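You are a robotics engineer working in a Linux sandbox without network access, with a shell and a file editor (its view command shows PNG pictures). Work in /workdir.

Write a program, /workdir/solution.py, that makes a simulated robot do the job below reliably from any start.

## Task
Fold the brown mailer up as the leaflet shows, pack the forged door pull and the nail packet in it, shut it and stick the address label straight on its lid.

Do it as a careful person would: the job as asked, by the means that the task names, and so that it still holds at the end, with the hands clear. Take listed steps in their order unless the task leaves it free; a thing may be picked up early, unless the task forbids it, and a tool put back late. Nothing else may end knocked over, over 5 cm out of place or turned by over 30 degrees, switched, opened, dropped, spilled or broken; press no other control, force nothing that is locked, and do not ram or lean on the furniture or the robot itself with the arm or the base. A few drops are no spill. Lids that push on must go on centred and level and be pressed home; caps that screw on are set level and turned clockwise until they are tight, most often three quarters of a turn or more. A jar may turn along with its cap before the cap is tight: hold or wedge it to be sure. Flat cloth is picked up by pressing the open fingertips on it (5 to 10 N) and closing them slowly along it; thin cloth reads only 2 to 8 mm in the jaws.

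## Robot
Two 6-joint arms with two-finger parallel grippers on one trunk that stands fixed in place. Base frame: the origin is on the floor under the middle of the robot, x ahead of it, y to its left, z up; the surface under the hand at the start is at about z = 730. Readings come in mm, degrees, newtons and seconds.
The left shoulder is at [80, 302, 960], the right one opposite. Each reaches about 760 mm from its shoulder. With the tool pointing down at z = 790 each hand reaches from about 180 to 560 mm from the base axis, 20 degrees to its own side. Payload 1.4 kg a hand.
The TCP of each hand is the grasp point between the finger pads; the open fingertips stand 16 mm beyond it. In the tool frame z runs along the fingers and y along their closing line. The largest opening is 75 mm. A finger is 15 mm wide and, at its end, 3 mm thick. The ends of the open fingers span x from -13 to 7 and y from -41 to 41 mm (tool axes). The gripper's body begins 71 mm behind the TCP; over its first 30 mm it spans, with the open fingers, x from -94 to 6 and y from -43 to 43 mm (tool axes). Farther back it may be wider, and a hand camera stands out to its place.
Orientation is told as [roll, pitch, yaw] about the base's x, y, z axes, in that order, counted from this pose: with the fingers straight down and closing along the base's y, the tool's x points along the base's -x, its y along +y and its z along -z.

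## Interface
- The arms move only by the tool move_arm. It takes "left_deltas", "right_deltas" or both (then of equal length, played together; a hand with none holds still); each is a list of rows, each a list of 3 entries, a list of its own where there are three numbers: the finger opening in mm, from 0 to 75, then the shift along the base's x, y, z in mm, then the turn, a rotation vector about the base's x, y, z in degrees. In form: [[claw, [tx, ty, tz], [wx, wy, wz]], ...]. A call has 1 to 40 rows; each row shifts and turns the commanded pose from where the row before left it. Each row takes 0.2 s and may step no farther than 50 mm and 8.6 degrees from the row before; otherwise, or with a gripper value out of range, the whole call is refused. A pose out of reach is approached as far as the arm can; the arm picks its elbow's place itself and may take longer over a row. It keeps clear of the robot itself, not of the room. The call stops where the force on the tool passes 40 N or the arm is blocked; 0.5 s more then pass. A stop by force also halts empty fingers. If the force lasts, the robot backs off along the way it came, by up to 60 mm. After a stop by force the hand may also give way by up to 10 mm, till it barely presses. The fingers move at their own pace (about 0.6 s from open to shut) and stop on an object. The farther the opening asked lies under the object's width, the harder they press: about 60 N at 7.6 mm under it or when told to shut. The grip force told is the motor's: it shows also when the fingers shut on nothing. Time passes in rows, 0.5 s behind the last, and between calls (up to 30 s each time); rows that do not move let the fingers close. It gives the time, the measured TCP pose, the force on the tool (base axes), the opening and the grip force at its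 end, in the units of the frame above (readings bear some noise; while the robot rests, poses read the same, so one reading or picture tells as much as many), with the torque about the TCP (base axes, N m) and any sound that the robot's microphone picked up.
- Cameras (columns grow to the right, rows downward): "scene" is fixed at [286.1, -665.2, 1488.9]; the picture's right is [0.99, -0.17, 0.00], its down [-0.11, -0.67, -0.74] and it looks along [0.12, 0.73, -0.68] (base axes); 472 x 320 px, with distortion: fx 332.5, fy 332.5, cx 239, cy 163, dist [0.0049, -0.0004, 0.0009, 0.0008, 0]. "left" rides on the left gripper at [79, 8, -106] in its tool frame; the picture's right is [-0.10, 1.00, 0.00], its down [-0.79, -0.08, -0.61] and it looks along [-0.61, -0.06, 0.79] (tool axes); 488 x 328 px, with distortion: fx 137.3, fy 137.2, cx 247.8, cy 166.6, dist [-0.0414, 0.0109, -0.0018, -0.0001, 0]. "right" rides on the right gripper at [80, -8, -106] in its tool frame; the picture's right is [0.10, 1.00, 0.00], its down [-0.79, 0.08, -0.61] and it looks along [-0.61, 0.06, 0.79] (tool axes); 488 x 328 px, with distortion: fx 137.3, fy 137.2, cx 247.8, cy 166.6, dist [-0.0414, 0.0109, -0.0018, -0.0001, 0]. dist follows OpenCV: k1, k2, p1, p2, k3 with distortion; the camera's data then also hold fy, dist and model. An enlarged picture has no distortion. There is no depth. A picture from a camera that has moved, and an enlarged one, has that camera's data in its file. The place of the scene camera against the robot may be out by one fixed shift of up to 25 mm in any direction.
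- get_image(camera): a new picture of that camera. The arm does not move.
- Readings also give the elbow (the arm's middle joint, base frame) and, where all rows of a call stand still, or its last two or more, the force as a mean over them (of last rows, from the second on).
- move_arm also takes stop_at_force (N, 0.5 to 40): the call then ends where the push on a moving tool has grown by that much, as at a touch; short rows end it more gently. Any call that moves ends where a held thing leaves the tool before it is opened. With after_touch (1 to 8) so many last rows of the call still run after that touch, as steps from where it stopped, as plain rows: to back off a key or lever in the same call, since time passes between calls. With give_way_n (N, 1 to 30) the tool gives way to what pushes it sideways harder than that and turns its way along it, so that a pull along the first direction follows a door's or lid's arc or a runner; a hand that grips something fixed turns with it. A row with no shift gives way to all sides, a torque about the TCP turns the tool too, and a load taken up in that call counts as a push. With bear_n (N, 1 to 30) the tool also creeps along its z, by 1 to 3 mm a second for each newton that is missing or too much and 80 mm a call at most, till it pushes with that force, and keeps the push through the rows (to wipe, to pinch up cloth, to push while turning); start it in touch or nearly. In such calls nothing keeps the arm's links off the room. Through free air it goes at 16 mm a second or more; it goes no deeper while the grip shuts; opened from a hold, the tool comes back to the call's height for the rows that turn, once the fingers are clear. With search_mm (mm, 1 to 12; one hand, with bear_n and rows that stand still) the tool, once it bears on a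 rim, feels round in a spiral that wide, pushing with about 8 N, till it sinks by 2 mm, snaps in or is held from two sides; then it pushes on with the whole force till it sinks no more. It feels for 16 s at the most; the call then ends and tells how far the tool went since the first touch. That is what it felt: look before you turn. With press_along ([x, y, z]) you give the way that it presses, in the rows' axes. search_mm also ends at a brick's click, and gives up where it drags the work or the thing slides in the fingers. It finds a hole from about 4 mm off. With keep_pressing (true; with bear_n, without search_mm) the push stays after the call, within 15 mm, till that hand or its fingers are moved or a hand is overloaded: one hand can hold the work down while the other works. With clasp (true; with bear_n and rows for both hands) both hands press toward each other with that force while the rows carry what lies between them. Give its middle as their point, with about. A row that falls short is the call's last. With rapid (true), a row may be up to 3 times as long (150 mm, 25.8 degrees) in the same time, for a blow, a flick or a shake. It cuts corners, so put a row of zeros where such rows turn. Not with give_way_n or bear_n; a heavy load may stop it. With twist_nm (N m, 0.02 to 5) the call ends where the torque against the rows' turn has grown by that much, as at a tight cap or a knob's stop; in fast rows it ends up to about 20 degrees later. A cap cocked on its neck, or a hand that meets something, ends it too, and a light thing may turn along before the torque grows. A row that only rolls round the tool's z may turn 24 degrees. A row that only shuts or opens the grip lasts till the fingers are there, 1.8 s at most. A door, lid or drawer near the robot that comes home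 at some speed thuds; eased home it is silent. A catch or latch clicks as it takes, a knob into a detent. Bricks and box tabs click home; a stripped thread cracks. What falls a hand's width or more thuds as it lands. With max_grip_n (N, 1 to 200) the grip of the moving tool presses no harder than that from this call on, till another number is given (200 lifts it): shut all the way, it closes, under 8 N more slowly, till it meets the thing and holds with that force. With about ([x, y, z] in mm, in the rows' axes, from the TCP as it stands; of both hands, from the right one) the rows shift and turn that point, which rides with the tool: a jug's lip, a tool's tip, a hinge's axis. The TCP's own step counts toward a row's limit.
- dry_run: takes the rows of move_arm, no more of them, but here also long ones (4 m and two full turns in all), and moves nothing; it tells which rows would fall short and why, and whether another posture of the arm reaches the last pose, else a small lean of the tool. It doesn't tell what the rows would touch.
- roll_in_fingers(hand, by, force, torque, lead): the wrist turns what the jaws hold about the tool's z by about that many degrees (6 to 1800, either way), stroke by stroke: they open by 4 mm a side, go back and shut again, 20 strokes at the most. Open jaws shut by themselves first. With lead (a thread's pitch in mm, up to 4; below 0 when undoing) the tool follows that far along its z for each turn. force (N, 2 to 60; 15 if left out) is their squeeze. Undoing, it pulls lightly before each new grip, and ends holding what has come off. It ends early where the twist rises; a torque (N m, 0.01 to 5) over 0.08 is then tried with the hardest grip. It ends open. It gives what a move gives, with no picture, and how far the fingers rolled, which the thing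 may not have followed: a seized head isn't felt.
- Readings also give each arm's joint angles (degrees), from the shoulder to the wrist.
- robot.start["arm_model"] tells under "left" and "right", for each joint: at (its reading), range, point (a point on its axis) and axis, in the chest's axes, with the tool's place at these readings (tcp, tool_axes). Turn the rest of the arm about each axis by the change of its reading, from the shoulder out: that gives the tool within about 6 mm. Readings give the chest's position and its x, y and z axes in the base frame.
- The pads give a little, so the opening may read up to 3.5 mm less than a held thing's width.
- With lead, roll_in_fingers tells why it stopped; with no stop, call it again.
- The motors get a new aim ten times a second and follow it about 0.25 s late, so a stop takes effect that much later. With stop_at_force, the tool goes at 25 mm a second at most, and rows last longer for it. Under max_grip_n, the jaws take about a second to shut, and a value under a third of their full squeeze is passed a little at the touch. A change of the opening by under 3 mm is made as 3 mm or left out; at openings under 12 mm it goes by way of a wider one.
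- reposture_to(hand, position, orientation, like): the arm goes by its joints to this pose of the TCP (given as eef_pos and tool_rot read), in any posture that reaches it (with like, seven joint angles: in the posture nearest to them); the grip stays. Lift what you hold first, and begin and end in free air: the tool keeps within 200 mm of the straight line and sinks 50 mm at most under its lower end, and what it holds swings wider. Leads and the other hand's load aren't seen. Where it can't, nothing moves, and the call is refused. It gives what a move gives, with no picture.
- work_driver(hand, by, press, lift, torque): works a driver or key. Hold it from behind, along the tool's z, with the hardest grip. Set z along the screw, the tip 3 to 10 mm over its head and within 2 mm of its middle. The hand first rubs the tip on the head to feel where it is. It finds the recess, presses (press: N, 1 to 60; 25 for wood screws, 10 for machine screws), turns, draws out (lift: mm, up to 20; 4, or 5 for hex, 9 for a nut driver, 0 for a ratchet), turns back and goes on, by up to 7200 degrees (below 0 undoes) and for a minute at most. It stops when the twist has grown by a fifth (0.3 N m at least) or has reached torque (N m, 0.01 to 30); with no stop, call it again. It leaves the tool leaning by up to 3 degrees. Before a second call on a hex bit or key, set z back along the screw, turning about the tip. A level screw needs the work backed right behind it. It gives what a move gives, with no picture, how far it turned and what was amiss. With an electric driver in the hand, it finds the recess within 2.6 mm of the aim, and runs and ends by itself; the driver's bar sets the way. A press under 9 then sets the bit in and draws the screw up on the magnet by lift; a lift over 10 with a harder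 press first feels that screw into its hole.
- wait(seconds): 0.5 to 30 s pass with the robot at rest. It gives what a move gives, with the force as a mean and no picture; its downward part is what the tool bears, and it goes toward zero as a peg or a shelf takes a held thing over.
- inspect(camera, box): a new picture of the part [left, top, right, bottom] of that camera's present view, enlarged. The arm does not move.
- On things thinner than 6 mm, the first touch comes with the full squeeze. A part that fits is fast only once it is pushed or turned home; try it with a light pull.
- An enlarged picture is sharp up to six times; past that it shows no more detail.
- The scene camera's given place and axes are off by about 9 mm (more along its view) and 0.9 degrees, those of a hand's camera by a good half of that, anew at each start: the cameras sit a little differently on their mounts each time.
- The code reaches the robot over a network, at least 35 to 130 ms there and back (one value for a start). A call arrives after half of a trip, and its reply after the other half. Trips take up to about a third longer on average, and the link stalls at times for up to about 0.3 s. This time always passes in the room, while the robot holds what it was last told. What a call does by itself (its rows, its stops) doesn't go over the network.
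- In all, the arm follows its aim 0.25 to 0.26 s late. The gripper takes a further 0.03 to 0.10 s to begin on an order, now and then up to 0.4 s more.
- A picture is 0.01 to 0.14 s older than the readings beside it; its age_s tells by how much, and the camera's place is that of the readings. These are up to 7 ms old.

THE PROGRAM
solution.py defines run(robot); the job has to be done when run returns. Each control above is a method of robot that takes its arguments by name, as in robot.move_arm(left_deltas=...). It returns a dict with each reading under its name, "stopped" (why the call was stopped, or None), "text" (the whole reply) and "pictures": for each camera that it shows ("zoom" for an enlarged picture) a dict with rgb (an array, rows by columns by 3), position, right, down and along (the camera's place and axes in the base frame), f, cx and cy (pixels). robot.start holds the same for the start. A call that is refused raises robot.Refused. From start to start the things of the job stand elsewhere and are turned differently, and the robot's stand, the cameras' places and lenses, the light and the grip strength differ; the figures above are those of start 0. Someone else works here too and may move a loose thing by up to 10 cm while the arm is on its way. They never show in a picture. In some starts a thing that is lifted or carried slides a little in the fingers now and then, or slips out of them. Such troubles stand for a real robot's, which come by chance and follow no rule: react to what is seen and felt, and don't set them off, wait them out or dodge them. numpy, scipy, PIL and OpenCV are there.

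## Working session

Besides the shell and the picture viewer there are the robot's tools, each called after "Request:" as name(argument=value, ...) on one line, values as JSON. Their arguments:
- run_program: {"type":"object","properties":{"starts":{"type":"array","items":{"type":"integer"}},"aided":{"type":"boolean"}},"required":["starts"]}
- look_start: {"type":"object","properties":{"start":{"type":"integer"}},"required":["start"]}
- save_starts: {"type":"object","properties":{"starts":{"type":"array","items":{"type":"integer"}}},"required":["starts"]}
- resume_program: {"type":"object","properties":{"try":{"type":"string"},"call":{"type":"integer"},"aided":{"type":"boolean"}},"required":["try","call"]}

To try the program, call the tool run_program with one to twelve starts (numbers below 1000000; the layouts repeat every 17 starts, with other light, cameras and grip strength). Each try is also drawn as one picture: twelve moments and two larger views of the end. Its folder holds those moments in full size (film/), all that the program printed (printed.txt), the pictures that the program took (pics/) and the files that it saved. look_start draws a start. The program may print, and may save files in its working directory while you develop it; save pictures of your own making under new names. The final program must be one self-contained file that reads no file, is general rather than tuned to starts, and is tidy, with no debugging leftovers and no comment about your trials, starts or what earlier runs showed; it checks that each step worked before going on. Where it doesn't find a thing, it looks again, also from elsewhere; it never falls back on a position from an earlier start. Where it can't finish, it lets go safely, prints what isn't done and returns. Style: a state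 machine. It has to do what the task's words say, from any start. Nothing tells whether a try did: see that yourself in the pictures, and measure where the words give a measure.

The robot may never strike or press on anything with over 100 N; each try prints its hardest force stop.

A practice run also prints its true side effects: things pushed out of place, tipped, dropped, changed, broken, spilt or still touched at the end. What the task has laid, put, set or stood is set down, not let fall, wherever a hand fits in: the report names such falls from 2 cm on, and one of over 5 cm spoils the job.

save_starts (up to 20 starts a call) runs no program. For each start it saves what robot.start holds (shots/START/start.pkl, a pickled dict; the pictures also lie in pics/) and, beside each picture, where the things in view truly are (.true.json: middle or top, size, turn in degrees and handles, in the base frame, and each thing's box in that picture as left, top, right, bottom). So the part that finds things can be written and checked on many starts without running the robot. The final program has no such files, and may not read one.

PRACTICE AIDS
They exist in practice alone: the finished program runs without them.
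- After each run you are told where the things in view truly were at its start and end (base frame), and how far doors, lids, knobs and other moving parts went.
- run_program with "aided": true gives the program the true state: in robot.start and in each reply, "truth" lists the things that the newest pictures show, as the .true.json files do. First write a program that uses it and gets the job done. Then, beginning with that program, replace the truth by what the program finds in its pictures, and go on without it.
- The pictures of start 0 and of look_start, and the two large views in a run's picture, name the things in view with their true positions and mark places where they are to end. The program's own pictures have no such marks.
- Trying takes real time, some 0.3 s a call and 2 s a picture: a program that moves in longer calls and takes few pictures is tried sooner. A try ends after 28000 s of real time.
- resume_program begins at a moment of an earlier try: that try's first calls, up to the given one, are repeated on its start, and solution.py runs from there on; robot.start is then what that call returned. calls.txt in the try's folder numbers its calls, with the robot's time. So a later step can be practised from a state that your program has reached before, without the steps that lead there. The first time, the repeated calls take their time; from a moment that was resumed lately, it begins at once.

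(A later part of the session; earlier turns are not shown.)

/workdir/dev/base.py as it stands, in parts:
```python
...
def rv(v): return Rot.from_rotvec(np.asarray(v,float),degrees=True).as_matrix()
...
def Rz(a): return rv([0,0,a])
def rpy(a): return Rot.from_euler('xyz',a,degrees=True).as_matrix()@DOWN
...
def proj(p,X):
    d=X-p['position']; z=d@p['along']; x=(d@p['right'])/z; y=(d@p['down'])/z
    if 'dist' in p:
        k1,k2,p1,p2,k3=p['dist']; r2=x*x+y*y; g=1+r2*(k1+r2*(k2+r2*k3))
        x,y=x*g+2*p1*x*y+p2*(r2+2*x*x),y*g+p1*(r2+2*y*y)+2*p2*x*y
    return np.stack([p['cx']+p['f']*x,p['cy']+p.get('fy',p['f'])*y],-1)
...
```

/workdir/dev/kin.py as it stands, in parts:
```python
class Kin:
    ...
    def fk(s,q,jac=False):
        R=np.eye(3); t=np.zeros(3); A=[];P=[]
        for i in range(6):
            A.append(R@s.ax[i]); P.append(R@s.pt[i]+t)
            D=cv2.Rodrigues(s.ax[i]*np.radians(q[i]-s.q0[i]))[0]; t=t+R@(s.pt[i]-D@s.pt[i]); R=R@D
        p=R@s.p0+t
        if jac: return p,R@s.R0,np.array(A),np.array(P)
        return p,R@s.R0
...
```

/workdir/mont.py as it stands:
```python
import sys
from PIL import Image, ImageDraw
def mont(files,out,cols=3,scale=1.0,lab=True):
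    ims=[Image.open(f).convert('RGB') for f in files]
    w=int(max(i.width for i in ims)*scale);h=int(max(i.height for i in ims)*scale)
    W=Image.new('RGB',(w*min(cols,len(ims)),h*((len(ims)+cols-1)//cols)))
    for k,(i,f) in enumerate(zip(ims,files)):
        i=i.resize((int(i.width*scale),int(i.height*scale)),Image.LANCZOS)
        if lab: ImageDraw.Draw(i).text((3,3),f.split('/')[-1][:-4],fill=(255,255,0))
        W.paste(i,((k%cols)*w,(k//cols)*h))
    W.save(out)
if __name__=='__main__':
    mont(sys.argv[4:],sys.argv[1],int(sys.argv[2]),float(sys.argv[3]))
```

Request:
run_program(starts=[1,9], aided=true)

```text
start 1: the program ran to its end; ended at 144 s after 196 calls; force stops 0; side effects: none; picture: runs/005_start1/film.png
truly, at the start (base frame, mm): brown mailer middle [318.0, 23.0, 731.0], turned -88.0 degrees; forged door pull middle [439.0, 331.0, 744.0], turned 76.0 degrees; brown mailer inside top [322.0, 23.0, 733.0], turned -88.0 degrees; nail packet middle [279.0, 331.0, 739.0], turned -167.0 degrees; address label middle [395.0, -313.0, 805.0], turned -60.0 degrees; brown mailer front wall middle [238.0, 21.0, 731.0], turned to 0.0 degrees (shut 90.0, open 0.0); brown mailer right front ear middle [243.0, -88.0, 731.0], turned to -0.0 degrees (shut 90.0, open 0.0); brown mailer right outer wall middle [321.0, -91.0, 731.0], turned to -0.0 degrees (shut 90.0, open 0.0); brown mailer right wall top middle [322.0, -119.0, 731.0], turned to 0.0 degrees (shut 90.0, open 0.0); brown mailer right inner wall middle [323.0, -148.0, 731.0], turned to 0.0 degrees (shut 90.0, open 0.0); brown mailer right back ear middle [399.0, -82.0, 731.0], turned to 0.0 degrees (shut 90.0, open 0.0); brown mailer back wall middle [397.0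, 26.0, 731.0], turned to -0.0 degrees (shut 90.0, open 0.0); brown mailer left inner wall middle [312.0, 194.0, 731.0], turned to 0.0 degrees (shut 90.0, open 0.0); brown mailer left front ear middle [236.0, 129.0, 731.0], turned to -0.0 degrees (shut 90.0, open 0.0); brown mailer left wall top middle [313.0, 166.0, 731.0], turned to 0.0 degrees (shut 90.0, open 0.0); brown mailer left outer wall middle [314.0, 137.0, 731.0], turned to -0.0 degrees (shut 90.0, open 0.0)
truly, at the end (base frame, mm): brown mailer middle [318.0, 23.0, 731.0], turned -88.0 degrees; forged door pull middle [439.0, 331.0, 744.0], turned 76.0 degrees; brown mailer inside top [322.0, 23.0, 733.0], turned -88.0 degrees; nail packet middle [279.0, 331.0, 739.0], turned -167.0 degrees; address label middle [395.0, -313.0, 805.0], turned -60.0 degrees; label feeder middle [447.0, -283.0, 767.0], turned -60.0 degrees; brown mailer left inner wall middle [312.0, 194.0, 731.0], turned to 0.0 degrees (shut 90.0, open 0.0); brown mailer left wall top middle [313.0, 166.0, 731.0], turned to 0.0 degrees (shut 90.0, open 0.0); brown mailer right inner wall middle [323.0, -148.0, 731.0], turned to 0.0 degrees (shut 90.0, open 0.0); brown mailer left outer wall middle [314.0, 137.0, 731.0], turned to -0.0 degrees (shut 90.0, open 0.0); brown mailer right wall top middle [322.0, -119.0, 731.0], turned to 0.0 degrees (shut 90.0, open 0.0); brown mailer left front ear middle [236.0, 129.0, 731.0], turned to -0.0 degrees (shut 90.0, open 0.0); brown mailer left back ear middle [392.0, 134.0, 731.0], turned to 0.0 degrees (shut 90.0, open 0.0); brown mailer right outer wall middle [321.0, -91.0, 731.0], turned to -0.0 degrees (shut 90.0, open 0.0); brown mailer right front ear middle [243.0, -88.0, 731.0],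 turned to -0.0 degrees (shut 90.0, open 0.0); brown mailer left lid wing middle [473.0, 124.0, 731.0], turned to 0.0 degrees (shut 90.0, open 0.0)
truly, parts that move: brown mailer front wall turns from 90 (shut) to 0 (open) degrees: 0 at the start, 0 to 0 on the way, 0 at the end; brown mailer right front ear turns from 90 (shut) to 0 (open) degrees: -0 at the start, -0 to -0 on the way, -0 at the end; brown mailer right outer wall turns from 90 (shut) to 0 (open) degrees: -0 at the start, -0 to -0 on the way, -0 at the end; brown mailer right wall top turns from 90 (shut) to 0 (open) degrees: 0 at the start, 0 to 0 on the way, 0 at the end; brown mailer right inner wall turns from 90 (shut) to 0 (open) degrees: 0 at the start, 0 to 0 on the way, 0 at the end; brown mailer right back ear turns from 90 (shut) to 0 (open) degrees: 0 at the start, 0 to 0 on the way, 0 at the end; brown mailer back wall turns from 90 (shut) to 0 (open) degrees: -0 at the start, -0 to -0 on the way, -0 at the end; brown mailer left inner wall turns from 90 (shut) to 0 (open) degrees: 0 at the start, 0 to 0 on the way, 0 at the end

start 9: the program ran to its end; ended at 137 s after 196 calls; force stops 0; side effects: none; picture: runs/005_start9/film.png
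truly, at the start (base frame, mm): brown mailer middle [415.0, 78.0, 731.0], turned -111.0 degrees; forged door pull middle [519.0, 365.0, 744.0], turned 118.0 degrees; brown mailer inside top [419.0, 77.0, 733.0], turned -111.0 degrees; nail packet middle [407.0, 354.0, 739.0], turned 157.0 degrees; address label middle [586.0, -218.0, 805.0], turned -87.0 degrees; brown mailer left front ear middle [381.0, 207.0, 731.0], turned to -0.0 degrees (shut 90.0, open 0.0); brown mailer right front ear middle [303.0, 5.0, 731.0], turned to -0.0 degrees (shut 90.0, open 0.0); brown mailer left inner wall middle [477.0, 238.0, 731.0], turned to 0.0 degrees (shut 90.0, open 0.0); brown mailer right inner wall middle [353.0, -82.0, 731.0], turned to 0.0 degrees (shut 90.0, open 0.0); brown mailer left wall top middle [466.0, 211.0, 731.0], turned to 0.0 degrees (shut 90.0, open 0.0); brown mailer right wall top middle [363.0, -55.0, 731.0], turned to 0.0 degrees (shut 90.0, open 0.0); brown mailer left outer wall middle [456.0, 184.0, 731.0], turned to -0.0 degrees (shut 90.0, open 0.0); brown mailer right outer wall middle [374.0, -28.0, 731.0], turned to -0.0 degrees (shut 90.0, open 0.0); brown mailer front wall middle [341.0, 107.0, 731.0], turned to 0.0 degrees (shut 90.0, open 0.0); brown mailer right back ear middle [449.0, -51.0, 731.0], turned to 0.0 degrees (shut 90.0, open 0.0); brown mailer left back ear middle [527.0, 151.0, 731.0], turned to 0.0 degrees (shut 90.0, open 0.0)
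truly, at the end (base frame, mm): brown mailer middle [415.0, 78.0, 731.0], turned -111.0 degrees; forged door pull middle [519.0, 365.0, 744.0], turned 118.0 degrees; brown mailer inside top [419.0, 77.0, 733.0], turned -111.0 degrees; nail packet middle [407.0, 354.0, 739.0], turned 157.0 degrees; address label middle [586.0, -218.0, 805.0], turned -87.0 degrees; brown mailer left front ear middle [381.0, 207.0, 731.0], turned to -0.0 degrees (shut 90.0, open 0.0); brown mailer left inner wall middle [477.0, 238.0, 731.0], turned to 0.0 degrees (shut 90.0, open 0.0); brown mailer left wall top middle [466.0, 211.0, 731.0], turned to 0.0 degrees (shut 90.0, open 0.0); brown mailer left outer wall middle [456.0, 184.0, 731.0], turned to -0.0 degrees (shut 90.0, open 0.0); brown mailer front wall middle [341.0, 107.0, 731.0], turned to 0.0 degrees (shut 90.0, open 0.0); brown mailer right inner wall middle [353.0, -82.0, 731.0], turned to 0.0 degrees (shut 90.0, open 0.0); brown mailer left back ear middle [527.0, 151.0, 731.0], turned to 0.0 degrees (shut 90.0, open 0.0); brown mailer right wall top middle [363.0, -55.0, 731.0], turned to 0.0 degrees (shut 90.0, open 0.0); brown mailer right outer wall middle [374.0, -28.0, 731.0], turned to -0.0 degrees (shut 90.0, open 0.0); brown mailer right back ear middle [449.0, -51.0, 731.0], turned to 0.0 degrees (shut 90.0, open 0.0); label feeder middle [646.0, -215.0, 767.0], turned -87.0 degrees
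truly, parts that move: brown mailer left front ear turns from 90 (shut) to 0 (open) degrees: -0 at the start, -0 to -0 on the way, -0 at the end; brown mailer right front ear turns from 90 (shut) to 0 (open) degrees: -0 at the start, -0 to -0 on the way, -0 at the end; brown mailer left inner wall turns from 90 (shut) to 0 (open) degrees: 0 at the start, 0 to 0 on the way, 0 at the end; brown mailer right inner wall turns from 90 (shut) to 0 (open) degrees: 0 at the start, 0 to 0 on the way, 0 at the end; brown mailer left wall top turns from 90 (shut) to 0 (open) degrees: 0 at the start, 0 to 0 on the way, 0 at the end; brown mailer right wall top turns from 90 (shut) to 0 (open) degrees: 0 at the start, 0 to 0 on the way, 0 at the end; brown mailer left outer wall turns from 90 (shut) to 0 (open) degrees: -0 at the start, -0 to -0 on the way, -0 at the end; brown mailer right outer wall turns from 90 (shut) to 0 (open) degrees: -0 at the start, -0 to -0 on the way, -0 at the end
```

```bash
cd /workdir; R=runs/005_start1; python3 mont.py v/m.png 4 1 $(ls $R/pics/*.png | sed -n '4,15p')
```

```text
(no output)
```

View /workdir/v/m.png

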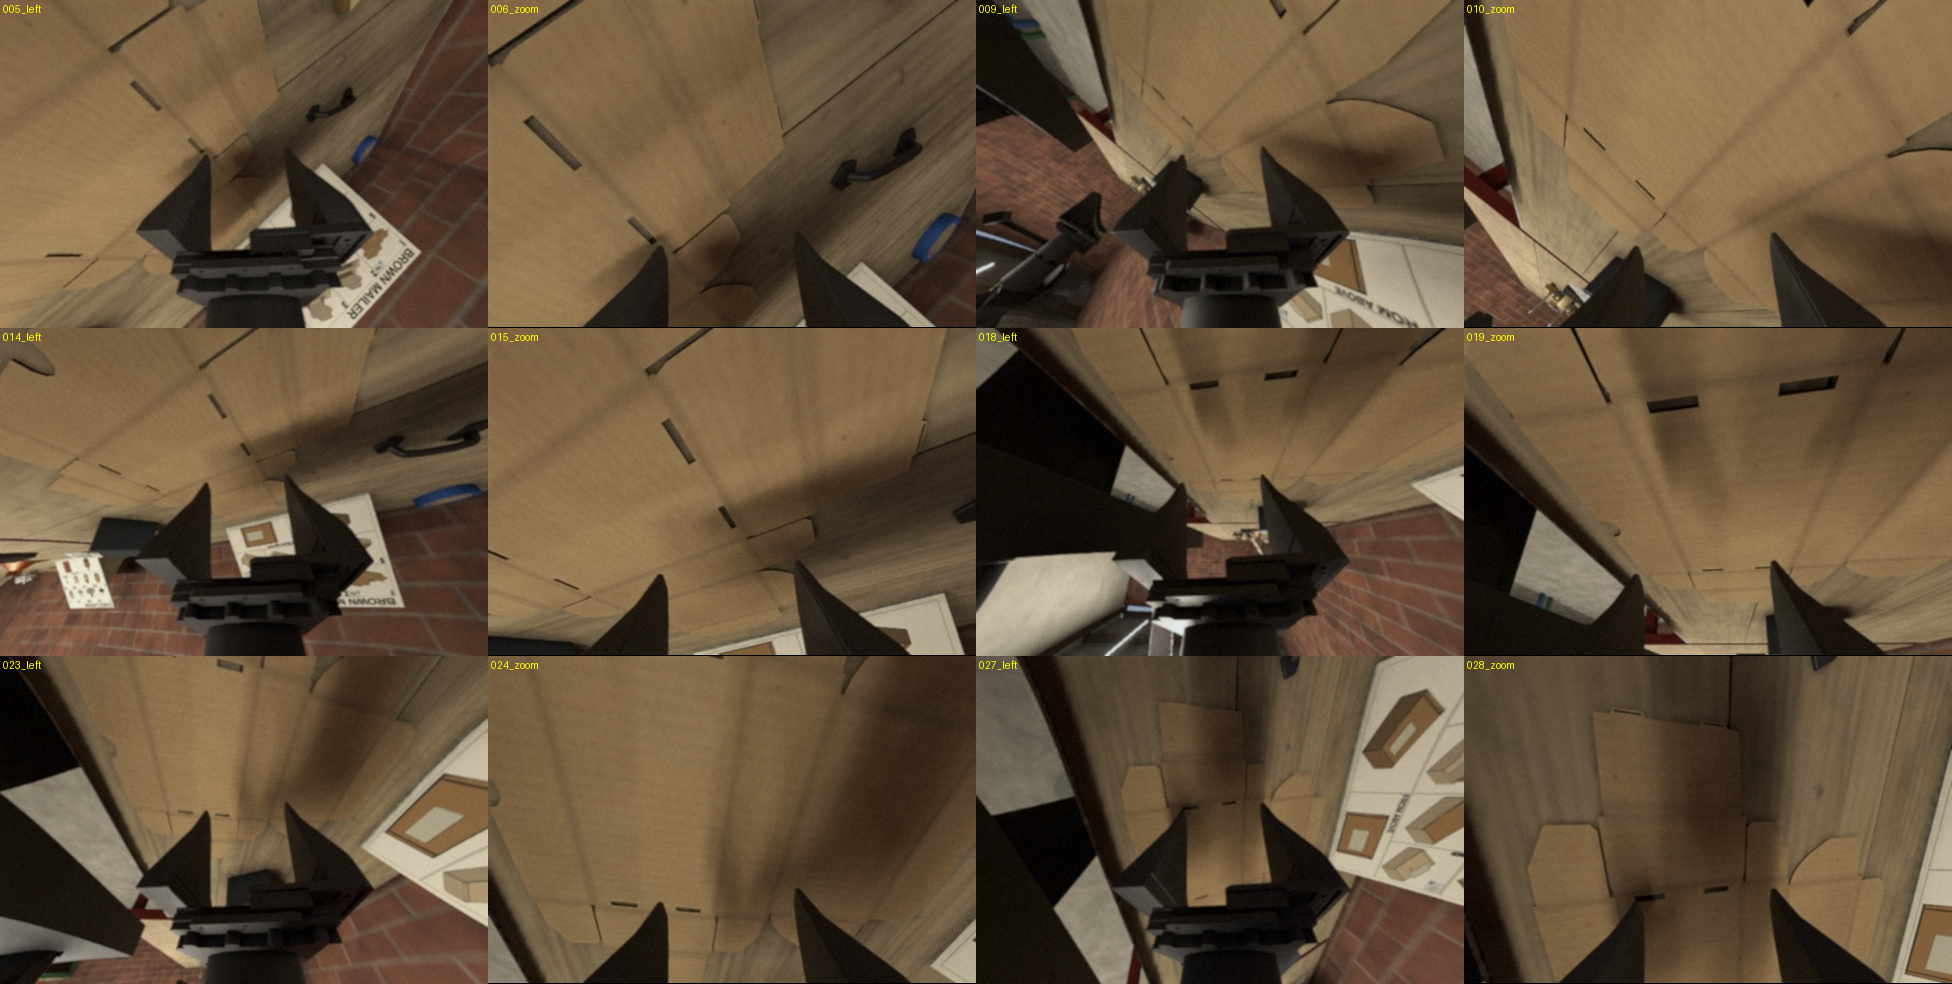

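```bash
cd /workdir; cat > dev/t2.py <<'E'
exec(open('/workdir/dev/base.py').read())
rows=[]
for s,c in ((0,'left'),(1,'right'),(2,'left'),(9,'right'),(14,'left')):
    im=pickle.load(open(f'/workdir/shots/{s}/start.pkl','rb'))['pictures'][c]['rgb'][:240].astype(np.float32)
    g=cv2.GaussianBlur(im,(0,0),0.8)+2; l=np.log(g)
    a=l[...,0]-l[...,1]; b=l[...,1]-l[...,2]
    f=lambda x,lo,hi: cv2.applyColorMap(np.clip((x-lo)/(hi-lo)*255,0,255).astype(np.uint8),cv2.COLORMAP_TURBO)
    rows.append(np.hstack([im[...,::-1].astype(np.uint8),f(a,0,0.45),f(b,0,0.7)]))
cv2.imwrite('/workdir/v/m.png',np.vstack(rows))
E
python3 dev/t2.py
```

```text
(no output)
```

View /workdir/v/m.png

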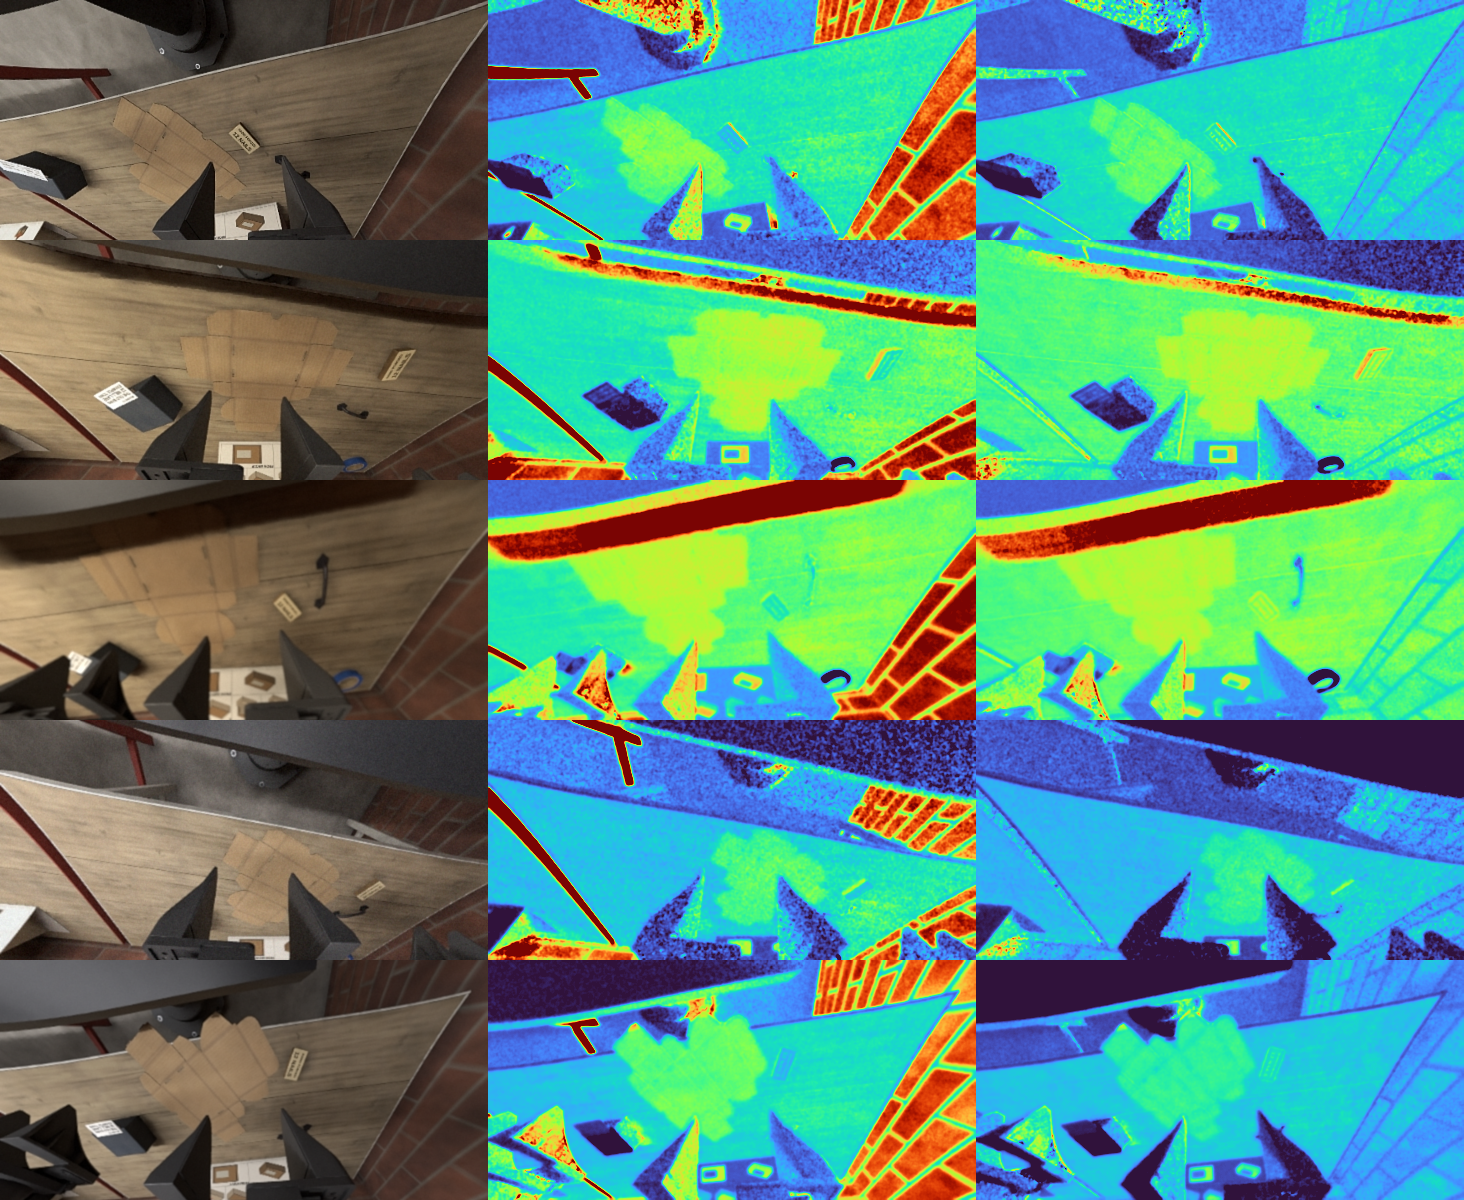

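```bash
cd /workdir; cat > dev/flat.py <<'E'
HALF=np.array([(10.7,-105),(85.3,-105),(85.3,-103),(110.5,-100.7),(134.7,-87),(134.7,-61),(131,-57.3),(131,-55.3),(139.4,-55.3),(139.4,-51.3),(195,-48),(195,48),(139.4,51.3),(139.4,55.3),(131,55.3),(131,57.3),(134.7,61),(134.7,87),(110.5,100.7),(85.3,103),(85.3,105),(77.5,105),(77.5,107.3),(85,109),(97.5,118),(108,132),(118.7,151),(118.7,187.5),(77.5,201.5),(77.5,209.5),(72.5,209.5),(72.5,233),(71,241),(66.6,247.4),(60,251.8),(52.5,253.3)],float)
NOTCH=np.array([(-7.6,-97.4),(0,-94.3),(7.6,-97.4)])
OUTLINE=np.vstack([HALF,HALF[::-1]*[-1,1],NOTCH])
def samples(poly,step,minlen=6):
    P=[];T=[]
    for a,b in zip(poly,np.roll(poly,-1,0)):
        L=np.linalg.norm(b-a)
        if L<minlen: continue
        n=max(1,int(L/step))
        for k in range(n): P.append(a+(b-a)*(k+.5)/n); T.append((b-a)/L)
    return np.array(P),np.array(T)
OP,OT=samples(OUTLINE,5)
LP=[];LT=[]
for sx in(1,-1):
    for sy in(1,-1):
        for y in(21,25,29,33,36): LP.append((sx*81.6,sy*y)); LT.append((0,1))
        for x in range(97,130,4): LP.append((sx*x,sy*56.3)); LT.append((1,0))
LP=np.array(LP,float);LT=np.array(LT,float)
def feats(rgb):
    g=cv2.GaussianBlur(rgb.astype(np.float32),(0,0),0.8)+2; l=np.log(g)
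    return l[...,0]-l[...,1]+0.3*(l[...,1]-l[...,2]), np.log(g.mean(2))
def samp(img,uv):
    sh=uv.shape[:-1]; uv=uv.reshape(-1,uv.shape[-2],2).astype(np.float32)
    return cv2.remap(img,uv[...,0],uv[...,1],cv2.INTER_LINEAR,borderMode=cv2.BORDER_CONSTANT,borderValue=np.nan).reshape(sh)
def moved(cam,x,about):
    D=rv(x[3:6]); c=dict(cam); c['position']=about+D@(cam['position']-about)+x[:3]
    for k in('right','down','along'): c[k]=D@cam[k]
    return c
def fit_cam(cam,o,yaw,tcp,x0=None,dbg=False):
    C,Lm=feats(cam['rgb']); R=Rz(yaw); W=lambda P,z:np.c_[P,np.full(len(P),z)]@R.T+o
    X=np.vstack([W(OP,1.8),W(LP,2.0)]); T=np.vstack([W(OT,0),W(LT,0)])-o; no=len(OP)
    x=np.zeros(6) if x0 is None else x0.copy()
    for rng in(14,14,10,7,5,4,3,3):
        c=moved(cam,x,tcp); uv=proj(c,X); t=proj(c,X+T)-uv; sc=np.linalg.norm(t,axis=1); t/=sc[:,None]; n=np.c_[-t[:,1],t[:,0]]
        d=X-c['position']; front=(d@c['along'])>0.35*np.linalg.norm(d,axis=1)
        ks=np.arange(-rng-4,rng+4.01,0.5); G=uv[:,None]+ks[None,:,None]*n[:,None]
        A=sum(samp(C,G+a*t[:,None]) for a in(-1.5,0,1.5))/3; B=sum(samp(Lm,G+a*t[:,None]) for a in(-1.5,0,1.5))/3
        from scipy.ndimage import gaussian_filter1d as g1
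        S=np.where(np.arange(len(X))[:,None]<no,-g1(A,3,order=1,axis=1)*7.5,g1(B,2.5,order=2,axis=1)*6)
        dark=B<np.nanmedian(B)-0.9
        S[:no][g1(dark[:no].astype(float),4,axis=1)>0.15]=0
        S=np.nan_to_num(S)[:,8:-8]; kk=ks[8:-8]
        j=np.argmax(np.minimum(S,0.15)*(1-0.4*(kk/rng)**2),1); ii=np.arange(len(X))
        for _ in range(3):
            j=np.clip(j,1,len(kk)-2); j=j+np.where(S[ii,j+1]>S[ii,j],1,np.where(S[ii,j-1]>S[ii,j],-1,0))
        j=np.clip(j,1,len(kk)-2); a,b_,c_=S[ii,j-1],S[ii,j],S[ii,j+1]
        off=kk[j]+0.5*np.clip(0.5*(a-c_)/np.minimum(a-2*b_+c_,-1e-6),-1,1); ok=front&(b_>0.03)&(j>1)&(j<len(kk)-2)
        tg=uv+off[:,None]*n
        for it in range(4):
            f=lambda x:((proj(moved(cam,x,tcp),X[ok])-tg[ok])*n[ok]).sum(1)
            r=f(x); J=np.stack([(f(x+np.eye(6)[k]*.1)-r)/.1 for k in range(6)],1)
            w=1/(1+(r/(max(0.6,rng/5)))**2); Pi=np.diag([1/8**2]*3+[1/4**2]*3)*rng/3
            H=J.T@(J*w[:,None])+Pi; x=x-np.linalg.solve(H,J.T@(w*r)+Pi@x)
    if dbg: return x,w.sum(),H,proj(moved(cam,x,tcp),X)[front],tg[ok]
    return x,w.sum(),H
E
cat > dev/t3.py <<'E'
import sys
for f in('base','kin','flat'): exec(open(f'/workdir/dev/{f}.py').read())
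for run in sys.argv[1:]:
    L=pickle.load(open(f'/workdir/runs/{run}/log.pkl','rb')); out=[]; ims=[]
    for l in L:
        if l[0]=='pic' and l[2]=='full':
            h=l[1]; r=l[4]; m=[t for t in l[5] if t['name']=='brown mailer']
            if m: o=np.array(m[0]['centre'])-[0,0,1]; yaw=m[0]['yaw']
            tcp=np.array(r[h+'_eef_pos']); x,n,H,uv,tg=fit_cam(l[3],o,yaw,tcp,dbg=True)
            q=np.array(r[h+'_joint angles'])[[0,1,3,4,5,6]]
            print(h[0],q,x,int(n),np.sqrt(np.diag(np.linalg.inv(H)))[:3]); out.append((h,q,x,n,H,tcp,rpy(r[h+'_tool_rot']),l[3]))
            im=l[3]['rgb'][...,::-1].copy()
            for u in uv: cv2.circle(im,(int(u[0]*8),int(u[1]*8)),6,(255,255,0),-1,cv2.LINE_AA,3)
            ims.append(im)
    pickle.dump((out,o,yaw),open(f'/workdir/v/cal_{run}.pkl','wb'))
cv2.imwrite('/workdir/v/m.png',np.vstack([np.hstack(ims[i*4:i*4+4]) for i in (0,1,7,8)]))
E
python3 dev/t3.py 005_start9 >/dev/null; python3 dev/t3.py 005_start1
```

```text
l [ 39.7  46.7  91.4  54.3 120.6  25.2] [ 5.8 -6.8 -8.4 -1.  -3.5 -2.8] 103 [0.2 0.3 0.3]
l [ 24.9  53.1  74.3  52.   54.5 -10.7] [  3.5 -13.5 -10.   -0.4  -6.3  -2. ] 105 [0.3 0.3 0.3]
l [ 36.8  19.8 128.3  12.7  99.6  19.9] [ 6.2 -8.6  0.2  0.3 -4.6 -2.2] 116 [0.2 0.3 0.3]
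l [ 36.   22.3 123.5  21.6  60.8 -46.6] [  2.1 -16.7  -2.4  -1.7  -6.2  -1.8] 125 [0.4 0.3 0.3]
l [ 45.3  50.8  69.5  60.3  89.7 -25.6] [  3.6 -15.7  -9.8  -1.7  -4.5  -2.5] 115 [0.5 0.5 0.2]
l [ 53.4  32.9 111.8  41.2 116.1 -24.1] [  2.3 -15.6  -9.4  -1.6  -3.2  -2.7] 100 [0.3 0.5 0.5]
l [ 53.5  44.9  89.8  60.3 125.   30.8] [  3.8 -10.9  -9.6  -1.1  -3.   -2.5] 127 [0.2 0.4 0.3]
l [14.3 51.9 76.4 63.  69.7 28.7] [  3.6  -3.2 -16.   -0.3  -5.9  -2.9] 108 [0.4 0.3 0.5]
l [35.2 42.8 87.9 30.1 75.  36.7] [ 5.2 -8.9 -6.9 -0.1 -5.6 -2.2] 83 [0.4 0.7 0.4]
l [ 33.9  33.9 112.7   1.7  71.   22.8] [  5.6 -10.5  -0.1   0.2  -6.   -1.5] 88 [0.4 0.5 0.2]
l [41.8 47.9 84.4 64.8 95.2 23. ] [  6.2  -8.5 -15.8  -2.   -3.5  -2.8] 106 [0.3 0.4 0.3]
l [23.3 44.1 84.3 50.4 79.3 41.4] [  4.5  -2.2 -10.5   0.2  -5.   -2.7] 97 [0.4 0.4 0.4]
l [38.6 65.9 46.8 71.4 79.2 15.8] [  5.1 -10.7 -13.3  -1.4  -4.9  -2.8] 115 [0.2 0.4 0.2]
l [ 24.5  31.5 105.   37.4  82.3  16.1] [ 6.3 -5.9 -7.5  0.1 -5.1 -2.4] 138 [0.4 0.3 0.4]
l [ 49.9  30.7 109.6  23.2  89.6   8. ] [  5.1 -16.1  -3.8  -0.9  -4.9  -2.3] 113 [0.2 0.4 0.3]
l [ 37.1  59.1  60.1  76.1 100.5 -57.9] [ -2.1 -16.8 -12.3  -1.8  -4.5  -3.4] 118 [0.5 0.3 0.3]
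l [ 48.8  62.5  60.9  60.5 122.3 -18. ] [  4.  -13.3  -7.6  -0.5  -3.   -2.5] 93 [0.3 0.4 0.3]
l [ 58.7  54.5  78.5  64.5 108.5 -44. ] [ -0.6 -17.  -15.7  -2.5  -2.5  -2.8] 113 [0.3 0.3 0.3]
l [ 36.   26.8 114.   26.6  83.6 -63.5] [  1.4 -17.9  -2.   -0.9  -5.1  -2.5] 145 [0.3 0.2 0.2]
l [ 34.4  30.2 113.   27.7  91.    7.3] [  6.3 -10.5  -4.8  -0.6  -5.   -2.6] 123 [0.2 0.3 0.2]
l [43.2 50.3 76.3 60.6 73.  -4.4] [  4.3 -13.1 -14.3  -2.4  -5.1  -2.6] 103 [0.3 0.3 0.3]
l [19.  57.  66.5 67.7 71.1 26.1] [  3.7  -3.6 -15.2  -0.4  -5.7  -2.9] 119 [0.3 0.3 0.4]
l [ 41.5  37.3 103.2  54.2 102.8  -4.4] [  3.8 -12.5 -15.1  -2.1  -4.5  -3. ] 97 [0.3 0.4 0.6]
l [ 65.1  37.2  99.9  38.9 109.9 -37.6] [ -1.5 -19.1  -7.4  -2.1  -3.2  -2.6] 101 [0.4 0.6 0.5]
r [ 41.4  25.4 124.6  10.3  87.   69.9] [-2.9  6.9  2.4  0.6 -3.3  0.1] 147 [0.2 0.4 0.3]
r [17.  67.3 53.3 78.7 60.4 58.3] [-3.5  3.9 -6.2 -0.4 -3.5  0.8] 137 [0.4 0.5 0.4]
r [ 49.5  32.7 109.4  23.9  95.9  56.8] [-4.1  8.   0.5  0.9 -2.9  0.1] 152 [0.1 0.3 0.2]
r [43.8 45.2 83.4 48.1 78.4 88. ] [-3.7  8.  -1.1  0.6 -3.2  0.6] 135 [0.4 0.5 0.3]
r [ 46.1  27.9 118.4  19.5 115.2  80. ] [-2.1  6.9  2.5  0.8 -3.1 -0.2] 121 [0.2 0.4 0.2]
r [ 37.8  25.6 128.1   1.1  76.4  86.7] [-3.5  6.6  3.2  0.5 -3.4  0.1] 153 [0.2 0.4 0.3]
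r [34.1 69.2 50.  53.8 55.2 32.4] [-6.   5.4 -2.8  0.2 -3.4  0.3] 84 [0.3 0.4 0.2]
r [ 38.4  29.2 122.3   8.4  72.5  77.7] [-2.1  5.3  1.3  0.4 -3.3 -0.2] 155 [0.2 0.4 0.2]
r [ 25.5  21.6 132.3  -4.2  84.8  50.7] [-2.6  4.8  3.2  0.1 -3.2 -0.2] 115 [0.2 0.4 0.3]
r [47.  40.7 89.6 46.1 92.7  5.1] [-3.9  6.9 -0.9  0.8 -3.1  0.2] 146 [0.3 0.4 0.3]
r [36.7 49.7 79.6 38.3 60.3 -3.1] [-4.3  5.9 -1.7 -0.2 -3.   0. ] 122 [0.3 0.2 0.2]
r [ 56.7  47.9  81.1  57.7 109.4 -23.7] [-4.5  7.4 -1.9  1.5 -2.9  0.6] 130 [0.3 0.5 0.3]
r [46.8 39.9 92.5 18.6 88.6 -3.9] [-6.2  5.8  1.6  0.7 -2.9 -0.3] 122 [0.5 0.5 0.2]
r [51.2 50.  74.  54.  90.3 14.1] [-3.3  6.5 -2.2  0.6 -3.1  0.1] 143 [0.3 0.4 0.3]
r [ 26.8  30.1 119.6  17.9  64.3  30.6] [-2.5  4.4 -0.9 -0.4 -3.2  0.3] 140 [0.2 0.3 0.4]
r [ 39.6  32.6 108.3  33.   82.9  83.5] [-1.1  5.9  0.7  0.6 -3.1  0.3] 144 [0.3 0.4 0.3]
r [ 44.4  26.9 117.4  20.   94.3  78.1] [-2.4  6.8  1.9  0.8 -3.2 -0.1] 135 [0.2 0.4 0.3]
r [ 27.3  31.7 117.2   8.6  63.6  35.5] [-3.6  4.9  1.  -0.1 -3.2 -0.1] 143 [0.2 0.3 0.2]
r [39.4 47.9 82.7 56.4 64.4 79.3] [-2.3  5.6 -4.1  0.6 -3.6  0.4] 135 [0.4 0.6 0.4]
r [ 55.3  60.1  58.4  74.7 113.8  41.4] [-4.3  9.2 -4.7  1.5 -3.1  0.6] 135 [0.2 0.4 0.2]
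r [27.7 55.4 70.5 72.3 76.5 43.3] [-1.3  4.4 -6.3  0.  -3.3  0.9] 151 [0.3 0.4 0.3]
r [43.1 41.4 95.6 44.2 83.5 71.4] [-3.   7.2 -2.4  0.6 -3.1  0.6] 143 [0.2 0.4 0.2]
r [24.5 60.  68.2 59.8 55.3 36.8] [-3.3  3.9 -4.7 -0.3 -3.4  0.4] 114 [0.3 0.4 0.3]
r [ 31.9  20.9 129.7  10.9  80.5  26.1] [-1.6  5.2  1.1 -0.  -3.3 -0.1] 169 [0.2 0.3 0.4]
```

View /workdir/v/m.png

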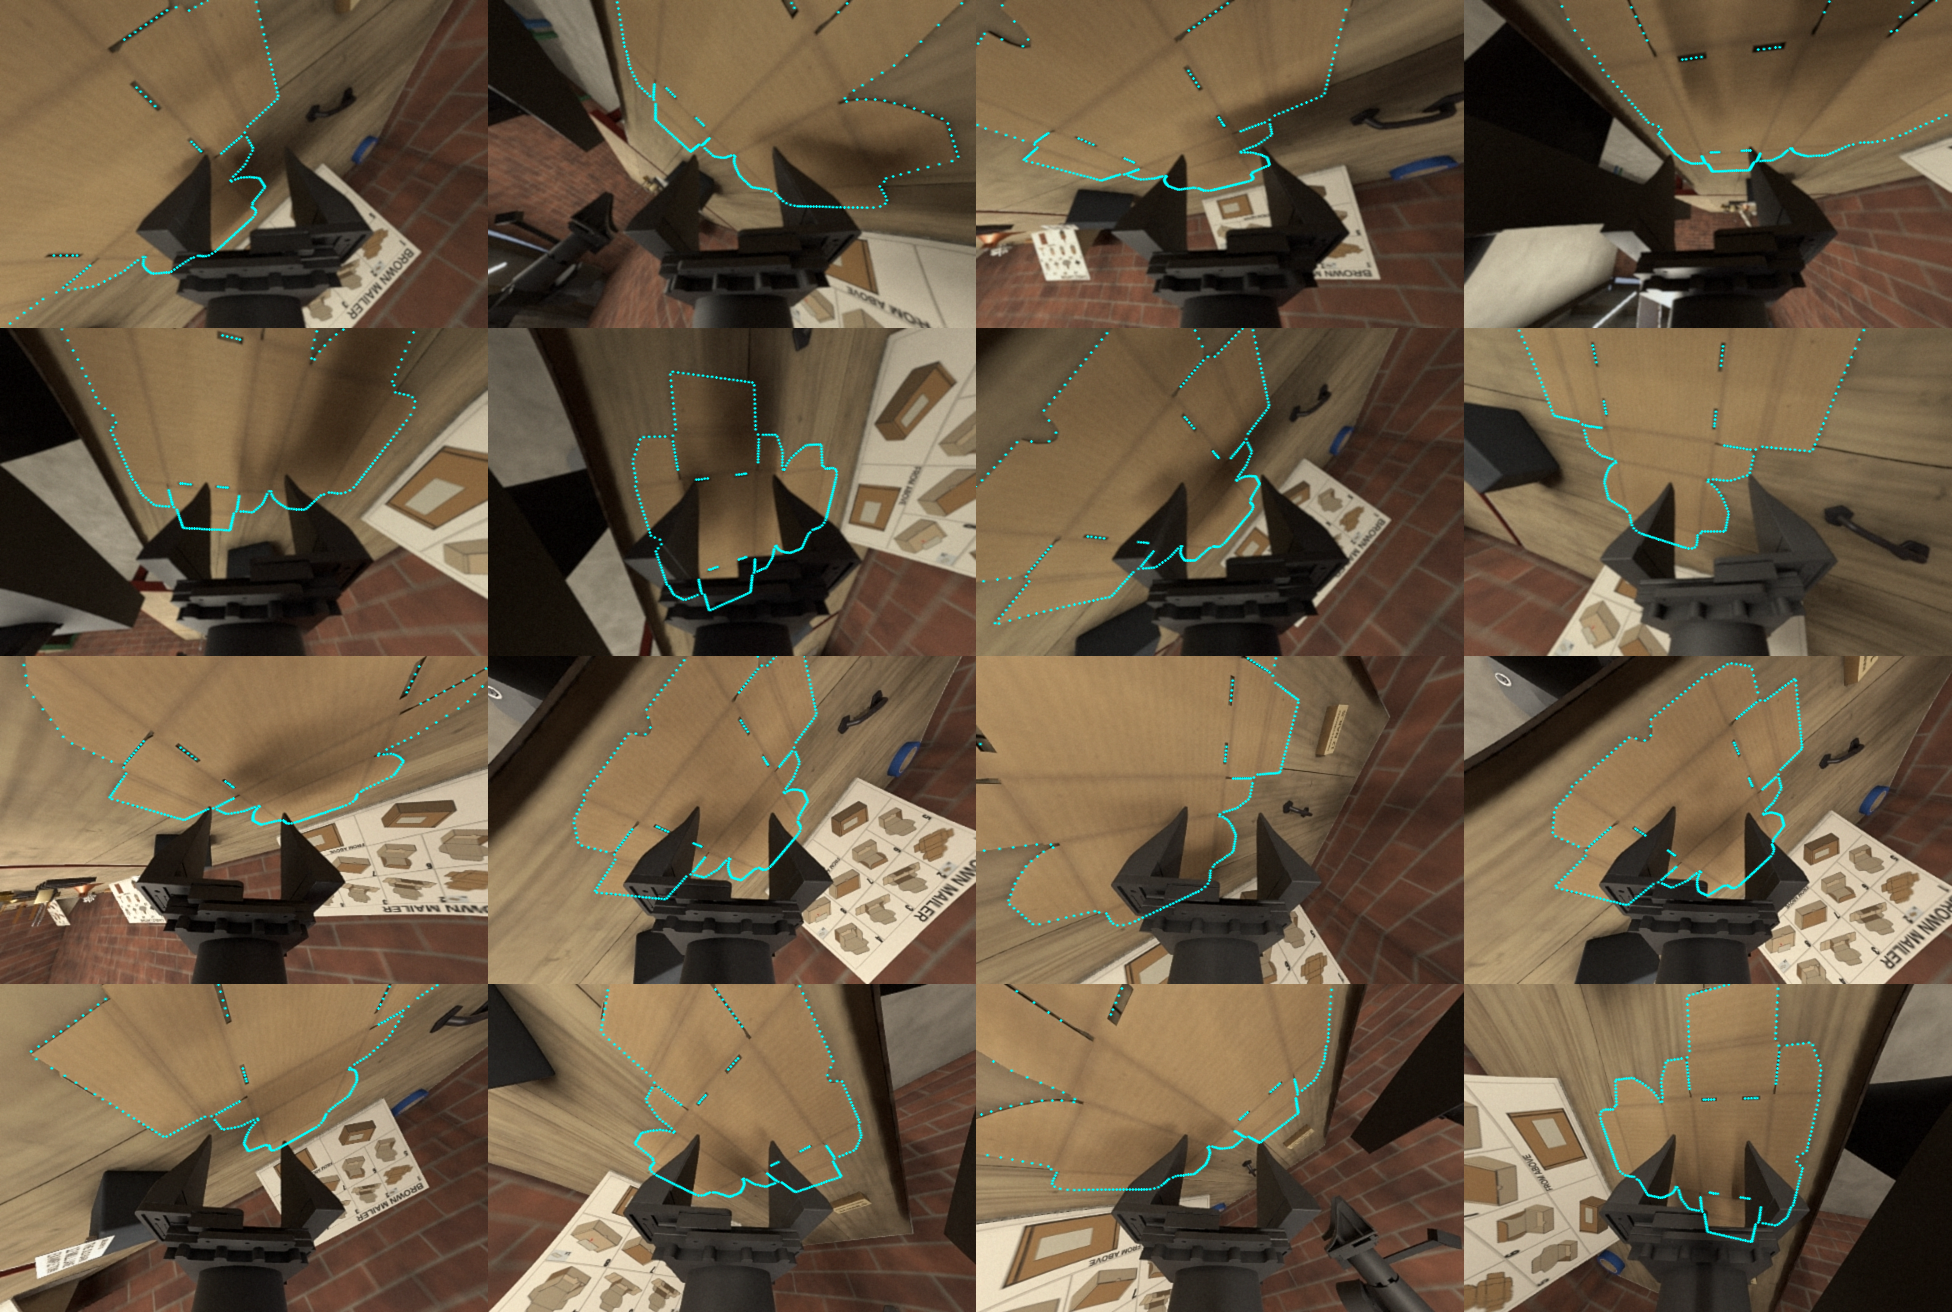

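```bash
cd /workdir; cat > dev/t4.py <<'E'
import sys
for f in('base','kin','flat'): exec(open(f'/workdir/dev/{f}.py').read())
from scipy.optimize import least_squares
np.set_printoptions(precision=2)
for run in ('005_start1','005_start9'):
    out,o,yaw=pickle.load(open(f'/workdir/v/cal_{run}.pkl','rb')); st=pickle.load(open(f'/workdir/shots/{run.split("start")[1]}/start.pkl','rb'))
    for h in('left','right'):
        K=Kin(st,h); D=[d for d in out if d[0]==h]
        print(run,h,'fk err',np.std([K.fk(d[1])[0]-d[5] for d in D],0),np.mean([K.fk(d[1])[0]-d[5] for d in D],0))
        pre=[]
        for _,q,x,n,H,tcp,R,cam in D:
            p,_,A,P=K.fk(q,True); J=np.vstack([np.cross(A,tcp-P).T*np.pi/180,A.T])
            # gravity torques: masses at elbow mid, forearm mid, wrist, hand
            ms=[(1,1.3,(P[1]+P[2])/2),(2,1.0,(P[2]+P[3])/2),(3,.45,P[4]),(4,.4,P[5]),(5,.6,tcp+R@[-43,0,-90])]
            tau=np.array([sum(A[j]@np.cross((c-P[j])/1000,[0,0,-9.81*m]) for k,m,c in ms if k>=j) for j in range(6)])
            cp=cam['position']; Jc=np.vstack([np.c_[R,np.cross(R.T,tcp-cp).T*np.pi/180],np.c_[np.zeros((3,3)),R]])
            Jb=np.array([[1,0,0,0,0,0],[0,1,0,0,0,0],np.r_[np.cross([0,0,1],tcp-o)*np.pi/180,0,0,1]]).T
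            pre.append((J,tau,Jc,Jb,x,np.linalg.cholesky(np.linalg.inv(np.linalg.inv(H)+np.diag([.3**2]*3+[.1**2]*3))).T))
        for name in('off','off+sag','off+sag+play'):
            def res(v,raw=False):
                R_=[]
                for J,tau,Jc,Jb,x,Lw in pre:
                    dq=v[:6].copy()
                    if 'sag' in name: dq+=v[15:21]*tau
                    if 'play' in name: dq+=v[21:27]*np.tanh(tau/0.05)
                    e=J@dq+Jc@v[6:12]+Jb@v[12:15]-x; R_.append(e if raw else Lw@e)
                if raw: return np.array(R_)
                return np.r_[np.concatenate(R_),v/np.array([3]*6+[4]*3+[.6]*3+[.5,.5,.4]+[.5]*6+[.5]*6)]
            s=least_squares(res,np.zeros(27),loss='soft_l1'); v=s.x
            print('  ',name,int(s.cost),'rms',res(v,True).std(0),'off',v[:6],'cam',v[6:12],'b',v[12:15], *( ['sag',v[15:21]] if 'sag' in name else []),*(['play',v[21:]] if 'play' in name else []))
print(pre[0][1],pre[1][1])
E
python3 dev/t4.py
```

```text
005_start1 left fk err [0.24 0.22 0.23] [ 0.06 -0.1  -0.12]
   off 190 rms [1.16 1.14 1.02 0.29 0.29 0.18] off [ 1.39 -0.62  1.78 -5.28  1.4  -2.77] cam [-5.68 -0.39  4.34 -0.48 -0.18  0.08] b [-5.45  0.64  1.46]
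   off+sag 154 rms [0.95 1.17 0.99 0.19 0.27 0.19] off [ 1.31 -1.39  0.5  -4.97  1.46 -3.03] cam [-5.36 -1.25  6.16 -0.46 -0.15  0.15] b [-5.28  0.63  1.67] sag [0.   0.06 0.26 0.42 0.05 0.01]
   off+sag+play 150 rms [0.98 1.1  0.94 0.21 0.24 0.19] off [ 1.36 -1.45  0.91 -5.05  1.41 -2.98] cam [-5.38 -1.12  6.1  -0.51 -0.17  0.15] b [-4.84  0.63  1.68] sag [ 0.    0.06  0.18  0.22 -0.34  0.01] play [ 0.   -0.04  0.02  0.14  0.1   0.33]
005_start1 right fk err [0.23 0.27 0.19] [ 0.07  0.01 -0.14]
   off 114 rms [0.85 0.7  0.45 0.25 0.15 0.18] off [ 1.27 -0.32  0.92 -3.28  1.6   0.15] cam [ 2.1   1.4  -1.02 -0.03 -0.15 -0.08] b [-3.69 -2.86 -0.71]
   off+sag 96 rms [0.69 0.6  0.49 0.19 0.14 0.18] off [ 1.28 -0.52 -0.22 -3.34  1.58  0.08] cam [ 1.38  1.3  -0.18  0.05 -0.09 -0.07] b [-3.82 -2.43 -0.8 ] sag [-0.   -0.01  0.31  0.13  0.22  0.03]
   off+sag+play 93 rms [0.68 0.61 0.49 0.17 0.13 0.17] off [ 1.27 -0.47 -0.28 -3.27  1.61  0.05] cam [ 1.45  1.27 -0.19  0.03 -0.08 -0.06] b [-3.95 -2.37 -0.83] sag [ 0.   -0.01  0.31 -0.05  0.27  0.02] play [ 0.   -0.01 -0.01  0.13 -0.02  0.66]
005_start9 left fk err [0.29 0.28 0.24] [0.15 0.07 0.16]
   off 233 rms [0.98 1.82 1.19 1.06 0.34 0.14] off [-0.53  0.34  0.88  0.8  -0.63 -0.53] cam [-8.11  0.54 13.15 -0.09  0.17 -0.03] b [ 7.41 -0.25 -0.63]
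   off+sag 202 rms [0.69 1.88 1.15 1.04 0.33 0.14] off [-0.61  0.48 -0.99  0.94 -0.62 -0.83] cam [-8.66  0.09 14.64 -0.06  0.16  0.04] b [ 6.79 -0.27 -0.37] sag [-0.   -0.02  0.37  0.42  0.08  0.03]
   off+sag+play 197 rms [0.69 1.79 1.16 1.05 0.32 0.14] off [-0.59  0.3  -0.5   0.93 -0.64 -0.76] cam [-8.5   0.18 14.81 -0.09  0.16  0.02] b [ 6.88 -0.27 -0.43] sag [-0.   -0.01  0.26  0.3  -0.21  0.02] play [ 0.    0.01 -0.01  0.13  0.07  0.68]
005_start9 right fk err [0.31 0.23 0.26] [0.08 0.08 0.04]
   off 154 rms [0.82 1.03 1.02 0.3  0.22 0.24] off [ 0.06  0.26  0.52 -0.54  0.59 -3.41] cam [-2.86 -4.24  0.8   0.23 -0.58  0.04] b [1.25 1.17 0.15]
   off+sag 133 rms [0.65 1.04 1.   0.22 0.24 0.23] off [ 0.1   0.34 -0.65 -0.66  0.6  -3.47] cam [-3.61 -4.08  2.9   0.33 -0.47  0.04] b [0.67 0.8  0.01] sag [-0.   -0.03  0.25  0.37  0.28  0.03]
   off+sag+play 130 rms [0.68 0.99 1.   0.21 0.23 0.23] off [ 0.09  0.11 -0.4  -0.63  0.55 -3.39] cam [-3.52 -4.1   3.36  0.31 -0.53  0.04] b [0.75 0.81 0.07] sag [-0.   -0.02  0.21  0.36 -0.14  0.02] play [-0.    0.   -0.01  0.08  0.13  1.26]
[ 0.   13.15  5.77  0.96  0.03 -0.  ] [ 0.   10.74  4.68  0.51  0.25 -0.  ]
```

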